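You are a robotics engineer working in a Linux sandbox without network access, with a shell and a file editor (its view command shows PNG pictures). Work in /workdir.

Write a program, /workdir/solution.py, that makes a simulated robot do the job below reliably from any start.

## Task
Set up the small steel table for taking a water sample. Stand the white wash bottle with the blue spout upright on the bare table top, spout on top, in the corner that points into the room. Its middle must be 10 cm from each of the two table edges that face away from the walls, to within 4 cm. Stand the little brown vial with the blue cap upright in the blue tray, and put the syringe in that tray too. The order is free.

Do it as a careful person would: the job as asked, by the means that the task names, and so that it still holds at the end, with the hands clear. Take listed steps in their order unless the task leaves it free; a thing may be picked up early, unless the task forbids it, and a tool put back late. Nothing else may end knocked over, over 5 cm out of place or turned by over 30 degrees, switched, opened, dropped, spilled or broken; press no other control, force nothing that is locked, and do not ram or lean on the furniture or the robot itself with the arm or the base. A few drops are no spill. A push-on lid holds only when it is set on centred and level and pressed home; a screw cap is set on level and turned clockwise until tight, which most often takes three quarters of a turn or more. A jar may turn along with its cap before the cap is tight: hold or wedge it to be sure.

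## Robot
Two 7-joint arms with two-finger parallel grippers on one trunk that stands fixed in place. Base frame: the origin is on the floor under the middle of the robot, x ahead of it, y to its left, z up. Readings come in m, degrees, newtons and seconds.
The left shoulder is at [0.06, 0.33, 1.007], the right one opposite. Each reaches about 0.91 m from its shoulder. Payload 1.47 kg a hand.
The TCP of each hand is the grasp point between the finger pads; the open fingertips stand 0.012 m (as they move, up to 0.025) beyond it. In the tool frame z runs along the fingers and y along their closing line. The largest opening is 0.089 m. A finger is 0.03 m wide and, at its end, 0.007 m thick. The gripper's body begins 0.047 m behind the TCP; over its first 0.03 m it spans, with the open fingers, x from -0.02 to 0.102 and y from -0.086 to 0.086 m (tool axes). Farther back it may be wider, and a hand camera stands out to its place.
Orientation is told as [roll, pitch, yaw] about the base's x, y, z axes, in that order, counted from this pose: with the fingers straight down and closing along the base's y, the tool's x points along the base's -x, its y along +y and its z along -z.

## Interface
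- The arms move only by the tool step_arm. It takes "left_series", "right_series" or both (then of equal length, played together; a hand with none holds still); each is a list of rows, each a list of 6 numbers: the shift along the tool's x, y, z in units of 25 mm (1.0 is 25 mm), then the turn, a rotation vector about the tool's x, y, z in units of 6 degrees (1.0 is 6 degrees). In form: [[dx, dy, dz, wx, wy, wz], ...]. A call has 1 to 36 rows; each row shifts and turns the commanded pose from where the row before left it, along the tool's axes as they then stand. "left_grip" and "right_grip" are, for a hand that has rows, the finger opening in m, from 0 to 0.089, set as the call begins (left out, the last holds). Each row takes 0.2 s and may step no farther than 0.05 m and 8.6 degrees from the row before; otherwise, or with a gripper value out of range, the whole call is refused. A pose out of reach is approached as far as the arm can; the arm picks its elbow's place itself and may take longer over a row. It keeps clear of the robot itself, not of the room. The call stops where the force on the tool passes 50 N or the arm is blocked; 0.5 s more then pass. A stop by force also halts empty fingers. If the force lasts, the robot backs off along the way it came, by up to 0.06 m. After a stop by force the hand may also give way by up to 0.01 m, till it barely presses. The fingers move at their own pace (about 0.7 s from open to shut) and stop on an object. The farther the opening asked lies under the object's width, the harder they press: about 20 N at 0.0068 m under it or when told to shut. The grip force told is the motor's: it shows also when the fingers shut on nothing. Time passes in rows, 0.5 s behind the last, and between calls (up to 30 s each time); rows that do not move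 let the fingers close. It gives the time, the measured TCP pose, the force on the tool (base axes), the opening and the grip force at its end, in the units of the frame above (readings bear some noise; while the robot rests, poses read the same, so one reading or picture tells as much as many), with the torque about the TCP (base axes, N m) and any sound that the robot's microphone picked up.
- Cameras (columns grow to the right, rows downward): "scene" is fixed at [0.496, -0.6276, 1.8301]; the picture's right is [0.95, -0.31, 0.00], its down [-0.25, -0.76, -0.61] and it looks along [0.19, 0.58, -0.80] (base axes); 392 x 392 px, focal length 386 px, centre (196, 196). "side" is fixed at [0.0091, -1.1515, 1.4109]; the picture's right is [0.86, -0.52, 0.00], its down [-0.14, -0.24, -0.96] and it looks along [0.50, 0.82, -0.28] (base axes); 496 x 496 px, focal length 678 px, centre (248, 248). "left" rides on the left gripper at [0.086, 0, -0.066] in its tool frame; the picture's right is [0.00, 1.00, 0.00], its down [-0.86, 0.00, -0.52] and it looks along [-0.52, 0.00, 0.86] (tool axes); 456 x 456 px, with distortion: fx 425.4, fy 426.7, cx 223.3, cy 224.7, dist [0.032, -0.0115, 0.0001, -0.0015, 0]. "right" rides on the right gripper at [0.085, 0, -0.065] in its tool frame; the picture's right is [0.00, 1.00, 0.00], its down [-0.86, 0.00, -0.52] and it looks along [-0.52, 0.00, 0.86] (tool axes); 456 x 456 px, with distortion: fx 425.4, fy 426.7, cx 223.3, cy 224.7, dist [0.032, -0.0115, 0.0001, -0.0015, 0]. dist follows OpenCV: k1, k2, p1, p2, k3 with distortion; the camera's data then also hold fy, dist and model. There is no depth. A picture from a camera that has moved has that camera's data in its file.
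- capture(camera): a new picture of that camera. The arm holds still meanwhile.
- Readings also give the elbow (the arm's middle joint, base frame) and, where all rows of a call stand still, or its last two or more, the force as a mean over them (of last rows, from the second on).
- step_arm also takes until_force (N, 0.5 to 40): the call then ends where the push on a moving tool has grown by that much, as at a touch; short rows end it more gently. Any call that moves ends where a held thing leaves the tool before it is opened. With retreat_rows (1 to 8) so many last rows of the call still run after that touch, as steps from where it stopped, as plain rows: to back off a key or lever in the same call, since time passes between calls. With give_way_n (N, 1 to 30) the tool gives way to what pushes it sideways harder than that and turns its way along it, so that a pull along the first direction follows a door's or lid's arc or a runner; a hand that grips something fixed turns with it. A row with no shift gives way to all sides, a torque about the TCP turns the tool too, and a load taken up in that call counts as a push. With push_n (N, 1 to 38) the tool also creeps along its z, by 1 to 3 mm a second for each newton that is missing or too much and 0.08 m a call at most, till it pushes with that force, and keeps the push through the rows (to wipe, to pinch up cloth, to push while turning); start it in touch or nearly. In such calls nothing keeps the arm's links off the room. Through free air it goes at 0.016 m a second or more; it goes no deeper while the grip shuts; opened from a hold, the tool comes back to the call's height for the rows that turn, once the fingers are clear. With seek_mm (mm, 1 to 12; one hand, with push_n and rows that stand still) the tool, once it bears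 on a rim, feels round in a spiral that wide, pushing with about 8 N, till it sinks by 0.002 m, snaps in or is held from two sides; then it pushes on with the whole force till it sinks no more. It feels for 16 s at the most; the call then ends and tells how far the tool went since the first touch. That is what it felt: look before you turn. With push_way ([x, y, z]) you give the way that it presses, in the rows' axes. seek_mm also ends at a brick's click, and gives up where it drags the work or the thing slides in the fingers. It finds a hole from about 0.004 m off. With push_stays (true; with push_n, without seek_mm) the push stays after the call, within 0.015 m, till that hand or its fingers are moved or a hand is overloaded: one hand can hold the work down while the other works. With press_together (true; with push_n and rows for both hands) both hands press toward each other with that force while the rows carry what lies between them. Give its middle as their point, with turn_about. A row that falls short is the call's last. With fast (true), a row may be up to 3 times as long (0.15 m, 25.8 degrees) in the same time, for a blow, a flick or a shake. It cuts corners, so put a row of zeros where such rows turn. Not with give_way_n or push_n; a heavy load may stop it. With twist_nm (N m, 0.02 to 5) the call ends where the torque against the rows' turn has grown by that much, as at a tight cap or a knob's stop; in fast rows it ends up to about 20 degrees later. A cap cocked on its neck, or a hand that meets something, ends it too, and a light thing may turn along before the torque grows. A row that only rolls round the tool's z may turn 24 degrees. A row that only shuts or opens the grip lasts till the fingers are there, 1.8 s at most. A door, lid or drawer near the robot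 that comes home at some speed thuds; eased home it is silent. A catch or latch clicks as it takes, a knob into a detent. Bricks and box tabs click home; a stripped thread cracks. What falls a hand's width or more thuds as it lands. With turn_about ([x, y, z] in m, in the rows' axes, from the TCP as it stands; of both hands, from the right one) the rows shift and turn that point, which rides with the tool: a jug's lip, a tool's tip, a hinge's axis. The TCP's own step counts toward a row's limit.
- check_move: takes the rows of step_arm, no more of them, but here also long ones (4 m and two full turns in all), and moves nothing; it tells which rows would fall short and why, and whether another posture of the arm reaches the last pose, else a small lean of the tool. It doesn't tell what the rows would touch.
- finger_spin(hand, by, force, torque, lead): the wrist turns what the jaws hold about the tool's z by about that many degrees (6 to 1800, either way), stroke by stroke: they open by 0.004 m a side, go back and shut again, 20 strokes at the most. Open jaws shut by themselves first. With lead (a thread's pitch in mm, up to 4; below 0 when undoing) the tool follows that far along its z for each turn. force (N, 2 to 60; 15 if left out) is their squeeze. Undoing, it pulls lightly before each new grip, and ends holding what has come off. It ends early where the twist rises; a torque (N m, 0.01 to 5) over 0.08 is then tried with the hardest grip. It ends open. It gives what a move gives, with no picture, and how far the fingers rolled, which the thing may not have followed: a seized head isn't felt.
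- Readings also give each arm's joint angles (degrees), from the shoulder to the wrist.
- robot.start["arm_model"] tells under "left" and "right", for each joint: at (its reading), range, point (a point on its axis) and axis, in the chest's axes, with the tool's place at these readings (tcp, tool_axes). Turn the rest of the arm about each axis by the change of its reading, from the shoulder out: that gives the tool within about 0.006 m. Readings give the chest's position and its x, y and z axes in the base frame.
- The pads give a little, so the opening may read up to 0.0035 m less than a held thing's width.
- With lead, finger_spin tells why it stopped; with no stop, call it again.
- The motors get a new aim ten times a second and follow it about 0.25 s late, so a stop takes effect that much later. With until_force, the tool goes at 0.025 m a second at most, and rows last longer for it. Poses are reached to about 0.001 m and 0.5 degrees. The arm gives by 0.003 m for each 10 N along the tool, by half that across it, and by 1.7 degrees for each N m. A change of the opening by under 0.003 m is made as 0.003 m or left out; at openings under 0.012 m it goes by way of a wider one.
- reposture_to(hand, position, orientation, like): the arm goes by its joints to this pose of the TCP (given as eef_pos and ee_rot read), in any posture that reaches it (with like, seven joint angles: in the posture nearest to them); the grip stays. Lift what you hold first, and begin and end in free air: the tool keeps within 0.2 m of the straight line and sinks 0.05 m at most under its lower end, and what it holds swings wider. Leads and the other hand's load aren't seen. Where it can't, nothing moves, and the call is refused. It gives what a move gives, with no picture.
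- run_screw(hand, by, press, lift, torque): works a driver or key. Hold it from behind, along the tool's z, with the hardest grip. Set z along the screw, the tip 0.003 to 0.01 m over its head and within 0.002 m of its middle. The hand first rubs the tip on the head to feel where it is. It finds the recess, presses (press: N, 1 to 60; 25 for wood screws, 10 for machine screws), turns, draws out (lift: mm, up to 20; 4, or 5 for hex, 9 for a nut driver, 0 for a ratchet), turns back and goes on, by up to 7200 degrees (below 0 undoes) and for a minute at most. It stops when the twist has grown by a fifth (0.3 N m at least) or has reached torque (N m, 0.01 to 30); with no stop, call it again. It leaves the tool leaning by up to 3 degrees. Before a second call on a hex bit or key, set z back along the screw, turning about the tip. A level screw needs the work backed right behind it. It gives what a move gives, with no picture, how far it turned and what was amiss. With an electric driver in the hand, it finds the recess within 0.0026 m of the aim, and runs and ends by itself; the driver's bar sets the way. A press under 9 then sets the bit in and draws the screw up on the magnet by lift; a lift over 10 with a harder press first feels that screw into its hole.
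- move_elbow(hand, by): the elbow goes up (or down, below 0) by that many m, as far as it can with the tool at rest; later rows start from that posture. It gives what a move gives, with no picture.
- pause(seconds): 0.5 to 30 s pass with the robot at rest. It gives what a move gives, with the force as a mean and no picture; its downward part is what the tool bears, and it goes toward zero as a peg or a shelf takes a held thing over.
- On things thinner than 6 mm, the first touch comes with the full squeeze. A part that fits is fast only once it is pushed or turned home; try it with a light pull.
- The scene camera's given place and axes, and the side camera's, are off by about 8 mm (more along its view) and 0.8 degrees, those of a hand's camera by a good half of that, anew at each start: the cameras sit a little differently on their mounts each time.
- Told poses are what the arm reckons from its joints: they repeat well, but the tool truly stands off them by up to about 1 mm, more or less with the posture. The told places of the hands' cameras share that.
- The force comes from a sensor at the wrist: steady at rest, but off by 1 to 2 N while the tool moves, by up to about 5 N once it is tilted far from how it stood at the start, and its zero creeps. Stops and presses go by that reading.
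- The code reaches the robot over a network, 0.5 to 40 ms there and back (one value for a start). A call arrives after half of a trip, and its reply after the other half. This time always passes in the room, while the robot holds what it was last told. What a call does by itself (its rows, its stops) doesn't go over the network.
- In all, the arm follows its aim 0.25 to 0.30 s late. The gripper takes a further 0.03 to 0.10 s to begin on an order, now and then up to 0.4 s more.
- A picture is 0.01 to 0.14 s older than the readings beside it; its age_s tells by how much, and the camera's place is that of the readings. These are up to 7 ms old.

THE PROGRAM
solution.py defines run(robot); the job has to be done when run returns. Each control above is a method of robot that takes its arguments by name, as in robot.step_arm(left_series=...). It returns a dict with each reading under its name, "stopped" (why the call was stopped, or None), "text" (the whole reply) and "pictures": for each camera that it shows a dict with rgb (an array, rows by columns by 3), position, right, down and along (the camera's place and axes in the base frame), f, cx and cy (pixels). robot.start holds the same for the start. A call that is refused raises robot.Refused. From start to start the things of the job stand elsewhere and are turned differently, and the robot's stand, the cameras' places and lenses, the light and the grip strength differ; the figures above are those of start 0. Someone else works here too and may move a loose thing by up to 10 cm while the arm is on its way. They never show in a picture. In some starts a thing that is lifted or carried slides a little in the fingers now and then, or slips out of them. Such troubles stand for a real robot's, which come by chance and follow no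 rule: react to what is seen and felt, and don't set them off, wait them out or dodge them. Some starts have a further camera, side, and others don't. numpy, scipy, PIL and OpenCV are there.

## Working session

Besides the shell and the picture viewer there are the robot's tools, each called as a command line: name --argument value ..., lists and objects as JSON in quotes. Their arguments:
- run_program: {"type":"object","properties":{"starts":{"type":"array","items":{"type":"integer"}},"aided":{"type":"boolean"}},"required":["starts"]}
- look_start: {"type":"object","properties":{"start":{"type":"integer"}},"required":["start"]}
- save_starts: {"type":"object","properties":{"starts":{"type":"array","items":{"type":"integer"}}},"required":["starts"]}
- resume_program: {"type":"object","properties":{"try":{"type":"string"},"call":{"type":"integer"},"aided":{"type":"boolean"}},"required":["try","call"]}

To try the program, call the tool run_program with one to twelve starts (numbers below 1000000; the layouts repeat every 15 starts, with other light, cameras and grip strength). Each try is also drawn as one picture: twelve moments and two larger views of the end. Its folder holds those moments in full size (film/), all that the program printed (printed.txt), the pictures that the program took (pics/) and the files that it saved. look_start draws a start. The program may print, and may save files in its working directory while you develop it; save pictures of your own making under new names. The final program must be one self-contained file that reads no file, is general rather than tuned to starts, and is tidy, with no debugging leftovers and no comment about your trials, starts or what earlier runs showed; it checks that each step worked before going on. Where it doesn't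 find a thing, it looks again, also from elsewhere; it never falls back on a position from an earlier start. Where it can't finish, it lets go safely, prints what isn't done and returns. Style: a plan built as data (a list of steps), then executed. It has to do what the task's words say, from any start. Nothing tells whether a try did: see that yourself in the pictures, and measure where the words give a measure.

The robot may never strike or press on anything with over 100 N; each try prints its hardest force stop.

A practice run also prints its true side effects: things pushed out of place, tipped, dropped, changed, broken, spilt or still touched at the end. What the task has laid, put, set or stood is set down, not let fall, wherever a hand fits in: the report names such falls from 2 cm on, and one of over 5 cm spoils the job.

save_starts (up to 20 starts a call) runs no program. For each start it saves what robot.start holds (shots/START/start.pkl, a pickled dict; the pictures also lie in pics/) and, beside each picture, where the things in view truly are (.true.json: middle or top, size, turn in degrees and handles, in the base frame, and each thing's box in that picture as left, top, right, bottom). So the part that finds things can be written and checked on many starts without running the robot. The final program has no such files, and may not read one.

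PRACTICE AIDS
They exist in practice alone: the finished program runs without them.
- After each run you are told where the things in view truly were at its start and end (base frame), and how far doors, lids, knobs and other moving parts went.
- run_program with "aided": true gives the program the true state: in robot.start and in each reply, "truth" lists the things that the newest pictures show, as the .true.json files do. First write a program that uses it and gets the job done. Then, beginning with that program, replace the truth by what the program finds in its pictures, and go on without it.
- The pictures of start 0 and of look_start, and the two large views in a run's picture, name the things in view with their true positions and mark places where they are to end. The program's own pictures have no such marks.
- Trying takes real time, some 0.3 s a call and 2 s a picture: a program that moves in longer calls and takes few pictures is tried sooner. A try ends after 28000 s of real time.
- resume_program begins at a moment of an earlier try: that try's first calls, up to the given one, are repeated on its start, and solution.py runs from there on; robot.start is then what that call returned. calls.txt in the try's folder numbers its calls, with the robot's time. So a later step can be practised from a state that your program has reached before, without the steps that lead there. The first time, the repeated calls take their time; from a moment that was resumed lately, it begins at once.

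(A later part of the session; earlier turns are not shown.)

```bash
cd /workdir && wc -l src/*.py dev/*.py && cat src/a_head.py src/b_models.py
```

```text
   175 src/a_head.py
   120 src/b_models.py
   144 src/c_arm.py
   228 src/d_sight.py
   326 src/e_plan.py
    93 src/f_body.py
    72 src/g_work.py
   100 src/h_worker.py
   760 dev/_cat.py
    30 dev/aided_sight.py
    51 dev/armcheck.py
    40 dev/calib.py
    12 dev/data.py
     9 dev/dbg.py
    40 dev/dims.py
    37 dev/fake.py
    50 dev/geo.py
    32 dev/iktest.py
    27 dev/logtail.py
    17 dev/mont.py
    29 dev/plantest.py
    29 dev/probe_base.py
    21 dev/showlog.py
    32 dev/sight_t.py
  2474 total
"""Set up the steel table for a water sample.

The wash bottle goes to the table's free corner, the vial and the syringe into the blue tray.
Things are found by fitting their shapes to camera pictures. Every move is rehearsed on a model of
the arms and the room before it is made, and checked by sight and feel afterwards.
Lengths are in m and angles in degrees; a pose is a 4 x 4 matrix in the base frame.
"""
from collections import deque, namedtuple
from dataclasses import dataclass
from functools import cached_property
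from itertools import islice, product

import cv2
import numpy as np
from scipy.optimize import minimize
from scipy.spatial.distance import cdist
from scipy.spatial.transform import Rotation

X, Y, Z = np.eye(3)
HANDS = ("left", "right")


class Setback(Exception):
    """A step went otherwise than planned; it can be planned anew and tried again."""


class NoWay(Exception):
    """No safe way was found as things stand."""


# ------------------------------------------------------------------------------------------------
# Geometry
# ------------------------------------------------------------------------------------------------

def shift(offset):
    offset = np.asarray(offset, float)
    pose = np.tile(np.eye(4), offset.shape[:-1] + (1, 1))
    pose[..., :3, 3] = offset
    return pose


def turn(axis, degrees):
    angle = np.radians(np.asarray(degrees, float))[..., None, None]
    cross = np.cross(np.eye(3), axis)
    pose = np.tile(np.eye(4), angle.shape[:-2] + (1, 1))
    pose[..., :3, :3] += np.sin(angle) * cross + (1 - np.cos(angle)) * (cross @ cross)
    return pose


def apply(pose, points):
    """Points (k, 3) under one pose or many: (..., k, 3)."""
    return np.asarray(points) @ np.swapaxes(pose[..., :3, :3], -1, -2) + pose[..., None, :3, 3]


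def place(pose):
    return pose[..., :3, 3]


def length(vector):
    return np.linalg.norm(vector, axis=-1)


def heading(vector):
    return np.degrees(np.arctan2(vector[..., 1], vector[..., 0]))


def grid(*axes):
    return np.array(list(product(*axes)), float)


def span(low, high, step):
    """Evenly spaced values from low to high, no more than a step apart."""
    return np.linspace(low, high, int(np.ceil(max(high - low, 0) / step - 1e-6)) + 1)


def turn_between(start, end):
    """The rotation vector from one pose to another, in the first one's axes."""
    return Rotation.from_matrix(start[:3, :3].T @ end[:3, :3]).as_rotvec(degrees=True)


def blend(start, end, part):
    """The pose, or poses, so far along the straight way from start to end."""
    part = np.asarray(part, float)[..., None]
    pose = shift(place(start) + part * (place(end) - place(start)))
    rotation = Rotation.from_rotvec(part * turn_between(start, end), degrees=True)
    pose[..., :3, :3] = start[:3, :3] @ rotation.as_matrix()
    return pose


def line(start, end):
    """The poses of a straight move, without its start."""
    count = max(length(place(end) - place(start)) / 0.015, length(turn_between(start, end)) / 5, 1)
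    return blend(start, end, np.linspace(0, 1, int(np.ceil(count)) + 1)[1:])


@dataclass
class Solid:
    """A box, or a cylinder along its z, that is to be given a margin of room."""
    pose: np.ndarray
    half: np.ndarray
    cylinder: bool = False
    colour: str = None
    margin: float = 0.0

    def at(self, pose, margin):
        return Solid(pose @ self.pose, self.half, self.cylinder, self.colour, margin)

    def distance(self, points):
        local = np.abs((points - place(self.pose)) @ self.pose[:3, :3])
        if self.cylinder:
            out = [np.hypot(local[..., 0], local[..., 1]) - self.half[0], local[..., 2] - self.half[2]]
        else:
            out = [local[..., i] - self.half[i] for i in range(3)]
        outside = np.sqrt(sum(np.maximum(side, 0) ** 2 for side in out))
        return outside + np.minimum(np.maximum.reduce(out), 0) - self.margin

    def hit(self, origins, rays):
        """How many times its own length each ray goes before it meets the solid; endless if it misses."""
        start, way = (origins - place(self.pose)) @ self.pose[:3, :3], rays @ self.pose[:3, :3] + 1e-12
        centre, reach = -start / way, np.abs(self.half / way)
        enter, leave = centre[..., 2] - reach[..., 2], centre[..., 2] + reach[..., 2]
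        if self.cylinder:
            speed = np.hypot(way[..., 0], way[..., 1])
            nearest = -(start[..., 0] * way[..., 0] + start[..., 1] * way[..., 1]) / speed ** 2
            inside = self.half[0] ** 2 - ((start[..., 0] * way[..., 1] - start[..., 1] * way[..., 0]) / speed) ** 2
            sides = [(nearest, np.sign(inside) * np.sqrt(np.abs(inside)) / speed)]
        else:
            sides = [(centre[..., i], reach[..., i]) for i in (0, 1)]
        for mean, half in sides:
            enter, leave = np.maximum(enter, mean - half), np.minimum(leave, mean + half)
        return np.where((enter < leave) & (leave > 0), enter, np.inf)


def box(low, high, colour=None):
    low, high = np.array(low, float), np.array(high, float)
    return Solid(shift((low + high) / 2), (high - low) / 2, False, colour)


def rod(start, end, radius, colour=None):
    start, end = np.array(start, float), np.array(end, float)
    way = end - start
    pose = shift((start + end) / 2) @ turn(Z, heading(way)) @ turn(Y, np.degrees(np.arccos(way[2] / length(way))))
    return Solid(pose, np.array([radius, radius, length(way) / 2]), True, colour)


def drum(bottom, top, radius, colour=None):
    return rod(bottom * Z, top * Z, radius, colour)


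def tube(corners, radius, colour=None):
    return [rod(start, end, radius, colour) for start, end in zip(corners, corners[1:])]


def balls_in(low, high, radius):
    """Balls (x, y, z, radius) that fill a box."""
    return grid(*(span(a + radius, b - radius, 1.8 * radius) for a, b in zip(low, high)), [radius])


def balls_along(start, end, radius):
    start, end = np.array(start, float), np.array(end, float)
    parts = span(0, 1, 1.2 * radius / max(length(end - start), 1e-6))[:, None]
    return np.c_[start + parts * (end - start), np.full(len(parts), radius)]


def clearance(centres, radii, solids):
    """The least room between balls (..., k, 3) and solids: (...). Far solids are passed over."""
    room = np.full(centres.shape[:-2], 0.2)
    if centres.size:
        low, high = centres.reshape(-1, 3).min(0), centres.reshape(-1, 3).max(0)
        for solid in solids:
            if solid.distance((low + high) / 2) < length(high - low) / 2 + np.max(radii) + 0.05:
                room = np.minimum(room, (solid.distance(centres) - radii).min(-1))
    return room


# ------------------------------------------------------------------------------------------------
# The shapes of the furniture and the things
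# ------------------------------------------------------------------------------------------------

# The table's frame lies in the middle of its top: x along the long side towards one wall, y towards
# the other. So the corner that points into the room is the one at -x, -y.
TABLE_HEIGHT = 0.85
TABLE_HALF = np.array([0.35, 0.28, 0.0])
TABLE_TOP = box((-0.35, -0.28, -0.04), (0.35, 0.28, 0.0))
POSTS = grid((-0.35, 0.35), (-0.28, 0.28), [0.0])
ROOM = [box((-2.0, 0.37, -1.0), (1.0, 1.0, 2.0)),           # back wall
        box((0.51, -2.0, -1.0), (1.0, 1.0, 2.0)),           # side wall
        box((-2.0, 0.075, -0.02), (-0.485, 0.4, 0.56)),     # water polisher
        box((-2.0, 0.035, 0.03), (-0.54, 0.1, 0.37)),       # its controls and handle
        box((-2.0, 0.2, -1.0), (-0.485, 0.4, 2.0))]         # its pipes
MAST = rod((-0.07, 0, 0.7), (-0.07, 0, 2.0), 0.04)          # the robot's own, in the base frame
AIRSPACE = box((-0.35, -0.28, 0.0), (0.35, 0.28, 0.24))     # where anything on the table may be
BOTTLE_SPOT = np.array([0.10, 0.10, 0.0]) - TABLE_HALF

TRAY_HALF = np.array([0.15, 0.10, 0.0])
TRAY_FLOOR = 0.004
TRAY_HEIGHT = 0.07

# A grip: where along a thing's axis it is taken, and its width there.
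Grip = namedtuple("Grip", "along width")


@dataclass
class Shape:
    """A thing's parts in its own frame, whose z runs along the thing from its foot."""
    parts: list
    size: float = 0.0              # along z
    girth: float = 0.0             # the height of its axis when it lies
    standing_grips: tuple = ()
    lying_grips: tuple = ()

    @cached_property
    def balls(self):
        ends = [(apply(part.pose, [-part.half[2] * Z, part.half[2] * Z]), part.half[:2].max()) for part in self.parts]
        rings = []
        for part, ((start, end), radius) in zip(self.parts, ends):
            rim = apply(turn(Z, np.arange(0, 360, 45)), [X * max(radius - 0.004, 0)])[:, 0] @ part.pose[:3, :3].T
            rings += [balls_along(start + offset, end + offset, 0.01) * [1, 1, 1, 0.4] for offset in rim]
        return np.unique(np.concatenate(rings).round(4), axis=0)


GLASSES_SIDE = np.array([(0.0, 0.077, 0.043), (0.038, 0.0715, 0.043), (0.064, 0.056, 0.043), (0.074, 0.033, 0.043),
                         (0.067, -0.037, 0.041), (0.06, -0.073, 0.003)])
GLASSES_FRAME = np.r_[GLASSES_SIDE[:0:-1] * [-1, 1, 1], GLASSES_SIDE]
SPOUT = [(0, 0, 0.168), (0, 0, 0.215), (0.007, 0, 0.2235), (0.041, 0, 0.2225)]

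SHAPES = {
    "tray": Shape([box((-0.15, -0.1, 0), (-0.143, 0.1, 0.07)), box((0.143, -0.1, 0), (0.15, 0.1, 0.07)),
                   box((-0.15, -0.1, 0), (0.15, -0.093, 0.07)), box((-0.15, 0.093, 0), (0.15, 0.1, 0.07))]),
    "bottle": Shape([drum(0.148, 0.169, 0.023, "blue"), *tube(SPOUT, 0.0037, "blue"), drum(0.0, 0.124, 0.0357, "white"),
                     drum(0.124, 0.138, 0.032), drum(0.138, 0.148, 0.022)],
                    0.23, 0.036, (Grip(0.166, 0.046), Grip(0.171, 0.046)), (Grip(0.08, 0.072),)),
    "glasses": Shape([*tube(GLASSES_FRAME[5::-1], 0.0028, "black"), *tube(GLASSES_FRAME[5:], 0.0028, "black"),
                      *tube(GLASSES_FRAME[2:-2] * [1, 1, 0.5], 0.006)]),
    "syringe": Shape([drum(0.0005, 0.0075, 0.0113, "blue"), drum(0.012, 0.092, 0.0075, "white"),
                      box((-0.0105, -0.016, 0.092), (0.0105, 0.016, 0.095), "white"), drum(0.095, 0.118, 0.0037, "white"),
                      box((-0.0085, -0.0085, 0.118), (0.0085, 0.0085, 0.12), "white")],
                     0.12, 0.011, (), (Grip(0.056, 0.016), Grip(0.04, 0.016), Grip(0.07, 0.016))),
    "vial": Shape([drum(0.046, 0.058, 0.0139, "blue"), drum(0.001, 0.046, 0.0123, "brown")],
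                  0.06, 0.013, (Grip(0.045, 0.027),), (Grip(0.042, 0.027),)),
}
POST_CAP = drum(0.011, 0.02, 0.0175, "black")


def standing(spot, yaw):
    return shift(spot) @ turn(Z, yaw)


def lying(name, spot, yaw):
    """The pose of a thing that lies with its middle over a spot and its axis at a heading."""
    shape = SHAPES[name]
    return standing(spot, yaw) @ shift(shape.girth * Z) @ turn(Y, 90) @ shift(-shape.size / 2 * Z)


def is_upright(pose):
    return pose[2, 2] > 0.9


def middle(name, pose):
    return apply(pose, [SHAPES[name].size / 2 * Z])[..., 0, :]


class World:
    """Where the table and the things on it were last seen."""

    def __init__(self):
        self.table = None
        self.things = {}

    def in_tray(self, points, inset=0.0):
        local = apply(np.linalg.inv(self.things["tray"]), points)
        return (np.abs(local[..., :2]) < TRAY_HALF[:2] - inset).all(-1)

    def ground(self, points):
        """The height of the surface under points."""
        tray = self.in_tray(points) if "tray" in self.things else np.zeros(len(points))
        return place(self.table)[2] + TRAY_FLOOR * tray

    def surfaces(self):
        solids = [TABLE_TOP.at(self.table, 0.001)]
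        if "tray" in self.things:
            solids.append(box(-TRAY_HALF, TRAY_HALF + TRAY_FLOOR * Z).at(self.things["tray"], 0.001))
        return solids

    def fixtures(self):
        posts = [rod(post - 0.8 * Z, post + 0.025 * Z, 0.023).at(self.table, 0.005) for post in POSTS]
        return posts + [solid.at(self.table, 0.012) for solid in ROOM] + [MAST]

    def solids_of(self, name, margin=0.005):
        return [part.at(self.things[name], margin) for part in SHAPES[name].parts]

    def obstacles(self, without=None):
        return self.fixtures() + [s for name in self.things if name != without for s in self.solids_of(name)]
```

```bash
cd /workdir && cat src/c_arm.py src/d_sight.py
```

```text
# ------------------------------------------------------------------------------------------------
# The arms
# ------------------------------------------------------------------------------------------------

WIDE_OPEN = 0.089
FINGERS_DOWN = np.diag([1.0, -1.0, -1.0, 1.0])      # with the hand's camera on the +x side
CAMERA_PLACE = np.array([0.0855, 0.0, -0.0655])
CAMERA_WAY = np.array([-0.5165, 0.0, 0.8563])
WRIST_BACK, WRIST_OFFSET, WRIST_REACH = 0.247, 0.076, 0.642


def tool_turn(bearing, tilt):
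    """Fingers down, then tilted to point towards a bearing, the camera on their upper side."""
    return turn(Z, bearing) @ turn(Y, -np.asarray(tilt)) @ FINGERS_DOWN


def fingertip(opening):
    """How far the fingertips stand beyond the TCP; they swing forward as they shut."""
    return np.sqrt(0.055 ** 2 - (opening / 2 - 0.009) ** 2) - 0.030


def finger_balls(opening):
    inner, tip = opening / 2, fingertip(opening)
    knuckle = (0, inner + 0.012, tip - 0.045)
    bend = (0, min(inner + 0.039, 0.076), tip - 0.078)
    finger = np.concatenate([balls_in((-0.015, inner, tip - 0.02), (0.015, inner + 0.007, tip), 0.0035),
                             balls_in((-0.015, inner, tip - 0.045), (0.015, inner + 0.014, tip - 0.011), 0.007),
                             balls_along(knuckle, bend, 0.011), balls_along(bend, (0, 0.045, -0.08), 0.011)])
    return np.concatenate([finger, finger * [1, -1, 1, 1]])


HAND_BALLS = np.concatenate([
    balls_in((-0.021, -0.052, -0.08), (0.038, 0.052, -0.046), 0.012),       # body
    balls_in((-0.038, -0.052, -0.15), (0.038, 0.052, -0.075), 0.024),
    balls_along((0, 0, -0.16), (0, 0, -0.27), 0.046),                       # wrist
    balls_in((-0.06, -0.022, -0.123), (-0.03, 0.022, -0.077), 0.012),       # block on the back
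    balls_along((0.04, 0, -0.122), (0.08, 0, -0.095), 0.01),                # camera and its stalk
    [(0.092, 0, -0.082, 0.026)]])


def hand_balls(opening):
    return np.concatenate([finger_balls(opening), HAND_BALLS])


class Arm:
    """One arm's kinematics. Joint angles come in rows: (n, 7)."""

    def __init__(self, name, start):
        model = start["arm_model"][name]
        chest = shift(start["chest position"])
        chest[:3, :3] = np.transpose(start["chest axes"])
        self.name = name
        self.at = np.array(model["at"])
        self.low, self.high = np.transpose(model["range"])
        self.axes = np.array(model["axis"]) @ chest[:3, :3].T
        self.axes /= length(self.axes)[:, None]
        self.points = apply(chest, model["point"])
        self.tool = chest @ shift(model["tcp"])
        self.tool[:3, :3] = Rotation.from_matrix(chest[:3, :3] @ np.transpose(model["tool_axes"])).as_matrix()
        self.shoulder = self.points[1]

    def frames(self, joints):
        """The tool's poses, and the joints' axes and points."""
        moved = np.eye(4)
        axes, points = np.empty((2, len(joints), 7, 3))
        for i, (axis, point) in enumerate(zip(self.axes, self.points)):
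            swing = turn(axis, joints[:, i] - self.at[i])
            swing[:, :3, 3] = point - swing[:, :3, :3] @ point
            moved = moved @ swing
            axes[:, i] = moved[:, :3, :3] @ axis
            points[:, i] = moved[:, :3, :3] @ point + place(moved)
        return moved @ self.tool, axes, points

    def approach(self, joints, targets, freedom=1.0, damping=1e-5):
        """One least-squares step towards the targets, and how far off they were."""
        tool, axes, points = self.frames(joints)
        jacobian = np.concatenate([np.cross(axes, place(tool)[:, None] - points), axes], -1) * np.c_[freedom]
        twist = Rotation.from_matrix(targets[:, :3, :3] @ np.swapaxes(tool[:, :3, :3], 1, 2)).as_rotvec()
        error = np.c_[place(targets) - place(tool), twist]
        gram = np.swapaxes(jacobian, 1, 2) @ jacobian + damping * np.eye(6)
        change = np.degrees(jacobian @ np.linalg.solve(gram, error[..., None]))[..., 0] * freedom
        change /= np.maximum(np.abs(change).max(1, keepdims=True) / 25, 1)
        return joints + change, length(error * [1, 1, 1, 0.2, 0.2, 0.2])

    def stretch(self, poses):
        """How far the wrist is from the shoulder."""
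        way = poses[..., :3, 2]
        back = place(poses) - WRIST_BACK * way - self.shoulder
        along = (back * way).sum(-1)
        return np.hypot(along, length(back - along[..., None] * way) - WRIST_OFFSET)

    def in_range(self, joints):
        return ((joints > self.low + 3) & (joints < self.high - 3)).all(-1)

    def solve(self, poses, elbow=0.0):
        """Postures for poses with the elbow up, or swung aside by an angle, and which of them are good."""
        bearing = heading(place(poses) - WRIST_BACK * poses[:, :3, 2] - self.shoulder)
        local = turn(Z, -bearing) @ poses
        tilt = np.degrees(np.arctan2(local[:, 0, 2], -local[:, 2, 2]))
        joints = np.tile([0.0, 0.0, elbow, 90.0, 0.0, 0.0, 0.0], (len(poses), 1))
        joints[:, 0] = bearing * np.sign(self.axes[0, 2]) - elbow
        joints[:, 5] = 90 - tilt
        tool, axes, _ = self.frames(joints)
        rest = np.swapaxes(tool, 1, 2)[:, :3, :3] @ poses[:, :3, :3]
        joints[:, 6] = heading(rest[:, :, 0]) * np.sign((axes[:, 6] * tool[:, :3, 2]).sum(-1))
        for _ in range(16):
            joints, error = self.approach(joints, poses, np.array([1, 1, 0.2, 1, 0.6, 1, 1]), 1e-4)
        return joints, (error < 0.001) & self.in_range(joints)

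    def follow(self, joints, path):
        """The postures that the arm takes along a path, or None if it can't follow it smoothly."""
        if self.stretch(path).max() > WRIST_REACH:
            return None
        postures = [np.array(joints, float)[None]]
        for pose in path[:, None]:
            joints = postures[-1]
            for _ in range(3):
                joints, error = self.approach(joints, pose)
            if error[0] > 0.002 or np.abs(joints - postures[-1]).max() > 11 or not self.in_range(joints)[0]:
                return None
            postures.append(joints)
        return np.concatenate(postures[1:])

    def link_balls(self, joints):
        """Balls that enclose the links from the shoulder to the wrist: centres (n, k, 3) and radii."""
        _, axes, points = self.frames(joints)
        shoulder, upper, elbow, wrist = (points[:, i] for i in (1, 2, 3, 5))
        forearm = axes[:, 4] * np.sign(((wrist - elbow) * axes[:, 4]).sum(-1, keepdims=True))
        balls = [(shoulder + part * (upper - shoulder), 0.07) for part in (0, 0.25, 0.5, 0.75, 1)]
        balls += [(wrist - back * forearm, 0.056) for back in span(0.15, 0.33, 0.045)]
        for side in (-1, 1):
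            balls += [(shoulder + side * 0.05 * axes[:, 1], 0.065), (elbow + side * 0.05 * axes[:, 3], 0.06)]
            balls += [(wrist + side * 0.042 * axes[:, 5] - back * forearm, 0.052) for back in (0, 0.05, 0.1)]
        return np.stack([centre for centre, _ in balls], 1), np.array([radius for _, radius in balls])

    def awkwardness(self, joints):
        """A cost for postures near the joints' ends, full stretch or a wrist that may flip."""
        near_end = np.clip(1 - np.minimum(joints - self.low, self.high - joints) / 25, 0, 1).max(-1)
        stretched = np.clip((self.stretch(self.frames(joints)[0]) - 0.6) / 0.04, 0, None) ** 2
        straight = np.clip(1 - np.abs(joints[:, 5]) / 25, 0, 1)
        sideways = np.abs(joints[:, 4]) / 60 * (1 + straight)
        return near_end + 0.7 * stretched + straight ** 2 + sideways ** 2 + (joints[:, 6] / 180) ** 2


# ------------------------------------------------------------------------------------------------
# Seeing
# ------------------------------------------------------------------------------------------------

COLOURS = ("blue", "white", "brown", "black", "tray")
SET_OFF = np.array([0.3, 0.0, 0.0, 0.7, 0.8])       # how much it tells against an edge if the colour goes on beyond it
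SHARP, SOFT = 0, 1

# Points on edges, each with its piece of the edge as a vector, a point just inside and one just outside the shape,
# its colour, and the pose that it belongs to.
Outline = namedtuple("Outline", "points tangents inner outer colour owner")


def ramp(values, low, high):
    return np.clip((values - low) / (high - low), 0, 1)


def blur(image, width):
    return cv2.GaussianBlur(image, (0, 0), width)


def edges_of(part):
    """The edges of a box, or of a cylinder taken as a prism: the vectors of an outline and both faces' normals."""
    count = 4 if not part.cylinder else 16 if part.half[0] > 0.005 else 8
    normals = turn(Z, np.arange(count) * 360 / count)[:, :3, 0]
    ring = turn(Z, (np.arange(count) + 0.5) * 360 / count)[:, :3, 0] * part.half * (1 if part.cylinder else 2 ** 0.5)
    up, step = part.half[2] * Z, max(part.half.max() / 8, 0.004)
    rows = []
    for i in range(count):
        for start, end, face in ((ring[i] - up, ring[i] + up, normals[(i + 1) % count]),
                                 (ring[i - 1] + up, ring[i] + up, Z), (ring[i - 1] - up, ring[i] - up, -Z)):
            pieces = int(np.ceil(length(end - start) / step))
            for point in start + (np.arange(pieces)[:, None] + 0.5) / pieces * (end - start):
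                inward = point * np.minimum(0.45, 0.008 / part.half)
                rows.append((point, (end - start) / pieces, point - inward, point + 1.5 * inward, normals[i], face))
    return np.array(rows) @ part.pose[:3, :3].T + np.outer([1, 0, 1, 1, 0, 0], place(part.pose))


class Look:
    """How a shape shows in pictures. Its first part is the mark by which it is first looked for."""

    def __init__(self, parts, step, turns):
        self.parts, self.step, self.turns = parts, step, turns
        self.colours = np.array([COLOURS.index(part.colour) if part.colour else -1 for part in parts])
        edges = {i: edges_of(part) for i, part in enumerate(parts) if part.colour}
        self.edges = np.concatenate(list(edges.values()))
        self.part = np.concatenate([np.full(len(rows), i) for i, rows in edges.items()])

    def outline(self, eyes):
        """The outlines as seen from eyes (n, 3) in the shape's frame, without what its own parts hide."""
        points, faces = self.edges[:, 0], self.edges[:, 4:]
        fronts = np.einsum("ni,kfi->nkf", eyes, faces) > (points[:, None] * faces).sum(-1)
        owner, index = np.nonzero(fronts[..., 0] != fronts[..., 1])
        for i, part in enumerate(self.parts):
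            met = part.hit(eyes[owner], points[index] - eyes[owner])
            alike = self.colours[self.part[index]] == self.colours[i]
            shows = (self.part[index] == i) | (met > np.where(alike, 9, 0.999))
            owner, index = owner[shows], index[shows]
        return Outline(*np.swapaxes(self.edges[index, :4], 0, 1), self.colours[self.part[index]], owner)

    def probes(self):
        """A few points inside the coloured parts, and their colours."""
        chosen = np.linspace(0, len(self.edges) - 1, 16).astype(int)
        return self.edges[chosen, 2], self.colours[self.part[chosen]]


# With the steps in place and in turn by which each is searched for.
LOOKS = {"tray": Look([box((-0.15, -0.099, 0.002), (0.15, 0.099, 0.067), "tray")], 0.008, np.arange(0, 180, 4)),
         "bottle": Look(SHAPES["bottle"].parts, 0.005, np.arange(0, 360, 4)),
         "glasses": Look(SHAPES["glasses"].parts[:10], 0.003, np.arange(0, 360, 3)),
         "syringe": Look(SHAPES["syringe"].parts, 0.004, np.arange(0, 360, 4)),
         "vial": Look(SHAPES["vial"].parts, 0.004, np.arange(0, 360, 8)),
         "post": Look([POST_CAP], 0.004, [0])}


class View:
    """A picture as maps of colours and edge directions, with the pose of the camera that took it."""

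    def __init__(self, picture):
        self.focal = np.array([picture["f"], picture.get("fy", picture["f"])])
        self.centre = np.array([picture["cx"], picture["cy"]])
        self.size = picture["rgb"].shape[1::-1]
        self.pose = shift(picture["position"])
        self.pose[:3, :3] = Rotation.from_matrix(np.c_[picture["right"], picture["down"], picture["along"]]).as_matrix()
        lens = np.r_[np.c_[np.diag(self.focal), self.centre], [Z]]
        straight = cv2.initUndistortRectifyMap(lens, np.array(picture.get("dist", np.zeros(5)), float), None, lens,
                                               self.size, cv2.CV_32FC1)
        rgb = cv2.remap(picture["rgb"].astype(np.float32), *straight, cv2.INTER_LINEAR, None, cv2.BORDER_REPLICATE)
        self.rgb = rgb = blur(rgb, 0.6) / rgb.max(-1).mean()
        level = rgb.max(-1)
        blue = ramp((rgb[..., 2] - rgb[..., 0]) / (rgb[..., 2] + rgb[..., 0] + 0.15), 0.12, 0.3)
        black = (1 - blue) * ramp(level, 0.8, 0.55)
        label = 0.7 * (1 - blue) * ramp(level, 0.5, 1.1)
        self.colours = np.stack([blue * ramp(level, 0.1, 0.7), (1 - blue) * ramp(level, 0.75, 1.15),
                                 np.maximum(black, label), black, blue])
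        self.depth = np.full(level.shape, 9, np.float32)        # of whatever is known to stand in the way
        self.known_directions = {}

    def directions(self, scale):
        """Edge directions, sharp and soft, as cosine and sine of the doubled angle: so a jumble cancels out."""
        if scale not in self.known_directions:
            smooth = blur(self.rgb, 0.8 * scale)
            across, down = (cv2.Sobel(smooth, cv2.CV_32F, *way, scale=scale / 8) for way in ((1, 0), (0, 1)))
            xx, xy, yy = (across ** 2).sum(-1), (across * down).sum(-1), (down ** 2).sum(-1)
            sharp = np.dstack([yy - xx, -2 * xy]) / (xx + yy + 0.022 ** 2)[..., None]
            self.known_directions[scale] = sharp, 1.4 * blur(sharp, 2.5 * scale)
        return self.known_directions[scale]

    def to_camera(self, points):
        return (points - place(self.pose)) @ self.pose[:3, :3]

    def pixels(self, points):
        """Where points, given in the camera's axes, show."""
        return points[..., :2] / np.maximum(points[..., 2:], 1e-3) * self.focal + self.centre

    def locate(self, points):
        """The rows and columns of points in the camera's axes, and whether they can be seen."""
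        pixels = self.pixels(points) + 0.5
        column, row = (np.clip(pixels[..., i], 1, self.size[i] - 2).astype(int) for i in (0, 1))
        within = (np.abs(pixels[..., 0] - column) < 1) & (np.abs(pixels[..., 1] - row) < 1) & (points[..., 2] > 0.03)
        return row, column, within & (points[..., 2] < self.depth[row, column] + 0.004)

    def hide(self, balls, solids):
        """Notes what is hidden by balls of the robot and by solids."""
        pixels = np.dstack(np.meshgrid(*(np.arange(1.5, side, 4) for side in self.size)))
        rays = np.insert((pixels - self.centre) / self.focal, 2, 1, -1) @ self.pose[:3, :3].T
        depth = np.minimum.reduce([np.full(rays.shape[:2], 9.0)] + [s.hit(place(self.pose), rays) for s in solids])
        self.depth = cv2.resize(depth.astype(np.float32), self.size, interpolation=cv2.INTER_NEAREST)
        for centre, radius in zip(self.to_camera(balls[:, :3]), balls[:, 3]):
            if centre[2] > max(1.5 * radius, length(centre[:2]) / 2):
                cv2.circle(self.depth, self.pixels(centre).round().astype(int).tolist(),
                           int(1.15 * self.focal[0] * radius / centre[2] + 3), 0.0, -1)

    def evidence(self, outline, poses, focus):
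        """For each pose and colour, the length of outline in view, and how much of it the picture bears out."""
        poses = np.linalg.inv(self.pose) @ poses
        vectors = np.stack(outline[:4], 1) @ np.swapaxes(poses[outline.owner, :3, :3], 1, 2)
        points, inner, outer = (vectors[:, i] + place(poses)[outline.owner] for i in (0, 2, 3))
        across, down = (self.pixels(points + vectors[:, 1] / 2) - self.pixels(points - vectors[:, 1] / 2)).T
        squared = across ** 2 + down ** 2 + 1e-9
        row, column, seen = self.locate(points)
        scale = 4 - int(np.searchsorted([0.125, 0.2, 0.36], np.median(points[seen, 2]) if seen.any() else 1))
        cosine, sine = self.directions(scale)[focus][row, column].T
        agreement = (cosine * (across ** 2 - down ** 2) + sine * 2 * across * down) / squared
        inside, outside = (self.colours[(outline.colour, *self.locate(where)[:2])] for where in (inner, outer))
        weights = np.sqrt(squared) * seen / scale
        borne = weights * inside * (1 - SET_OFF[outline.colour] * outside) * (0.2 + 0.8 * agreement)
        slots = outline.owner * len(COLOURS) + outline.colour
        return np.stack([np.bincount(slots, values, len(poses) * len(COLOURS)).reshape(len(poses), -1)
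                         for values in (weights, borne)])


def likeness(evidence):
    """From 0 to 1, how well every colour of a shape is borne out; what is barely seen stays doubtful."""
    seen, borne = evidence
    shares = np.clip((borne + 0.2 * 15) / (seen + 15), 0.02, 2)
    weights = np.sqrt(seen) + 1e-6
    return np.exp((weights * np.log(shares)).sum(-1) / weights.sum(-1))


def evidence_for(name, poses, views, focus=SHARP):
    inverse = np.linalg.inv(poses)
    return sum((view.evidence(LOOKS[name].outline(apply(inverse, [place(view.pose)])[:, 0]), poses, focus)
                for view in views), np.zeros((2, len(poses), len(COLOURS))))


def glance(views, points, colours):
    """How well points (..., 3) show the colours that they should have, in the views that see them."""
    total, count = 0.0, 0.01
    for view in views:
        row, column, seen = view.locate(view.to_camera(points))
        total, count = total + seen * view.colours[colours, row, column], count + seen
    return total / count


def showing(views, name, pose):
    """The views in which some of a thing at this pose can be seen."""
    return [view for view in views if view.locate(view.to_camera(apply(pose, LOOKS[name].edges[::3, 0])))[2].any()]


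def refine(name, pose, views):
    """The best fit near a pose on level ground, and its likeness."""
    look, views = LOOKS[name], showing(views, name, pose)
    pivot, reach = look.edges[:, 0].mean(0), np.ptp(apply(pose, look.edges[:, 0])[:, :2], axis=0).max() / 2
    if name == "bottle":
        spun = pose @ turn(Z, np.arange(0, 360, 6))
        pose = spun[np.argmax(likeness(evidence_for(name, spun, views, SOFT)))]
    if is_upright(pose):
        pivot = 0 * Z
    moves = grid((0, -1, 1), (0, -1, 1), (0, -1, 1) if reach > 0.02 else [0])
    for size, focus in ((0.002, SOFT), (0.001, SHARP), (0.0005, SHARP)):
        for _ in range(8):
            centre = apply(pose, [pivot])[0]
            poses = shift(centre + size * moves * [1, 1, 0]) @ turn(Z, np.degrees(size / reach) * moves[:, 2])
            poses = poses @ shift(-centre) @ pose
            fits = likeness(evidence_for(name, poses, views, focus))
            pose = poses[np.argmax(fits)]
            if np.argmax(fits) == 0:
                break
    return pose, fits.max()


def search(name, views, spots, fits_in=lambda pose: True):
    """The best fit of a thing, standing or lying, with its mark over one of the spots; and its likeness."""
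    look, shape = LOOKS[name], SHAPES.get(name)
    stances = [(np.eye(4), [0] if shape and shape.standing_grips else look.turns)]
    if shape and shape.lying_grips:
        stances = stances[:bool(shape.standing_grips)] + [(lying(name, 0 * Z, 0), look.turns)]
    points, colours = look.probes()
    found = []
    for stance, turns in stances:
        mark = place(stance @ look.parts[0].pose)
        marked = spots[glance(views, spots + mark * Z, look.colours[0]) > 0.5]
        turned = turn(Z, turns) @ shift(-mark * [1, 1, 0]) @ stance
        if not len(marked):
            continue
        rough = np.array([glance(views, marked[:, None] + apply(pose, points), colours).mean(1) for pose in turned])
        best = np.argsort(-rough, axis=None)[:2500 if len(turns) > 1 else None]
        poses = shift(marked[best % len(marked)]) @ turned[best // len(marked)]
        fits = np.concatenate([likeness(evidence_for(name, some, views, SOFT))
                               for some in np.array_split(poses, len(poses) // 500 + 1)])
        ends = apply(poses, points[[0, -1]])
        for _ in range(3):
            i = np.argmax(fits)
            if fits[i] > 0.25:
                found.append(refine(name, poses[i], views))
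                fits[length(ends - ends[i]).max(1) < 0.015] = 0
    return max((fit for fit in found if fits_in(fit[0])), key=lambda fit: fit[1], default=(None, 0.0))
```

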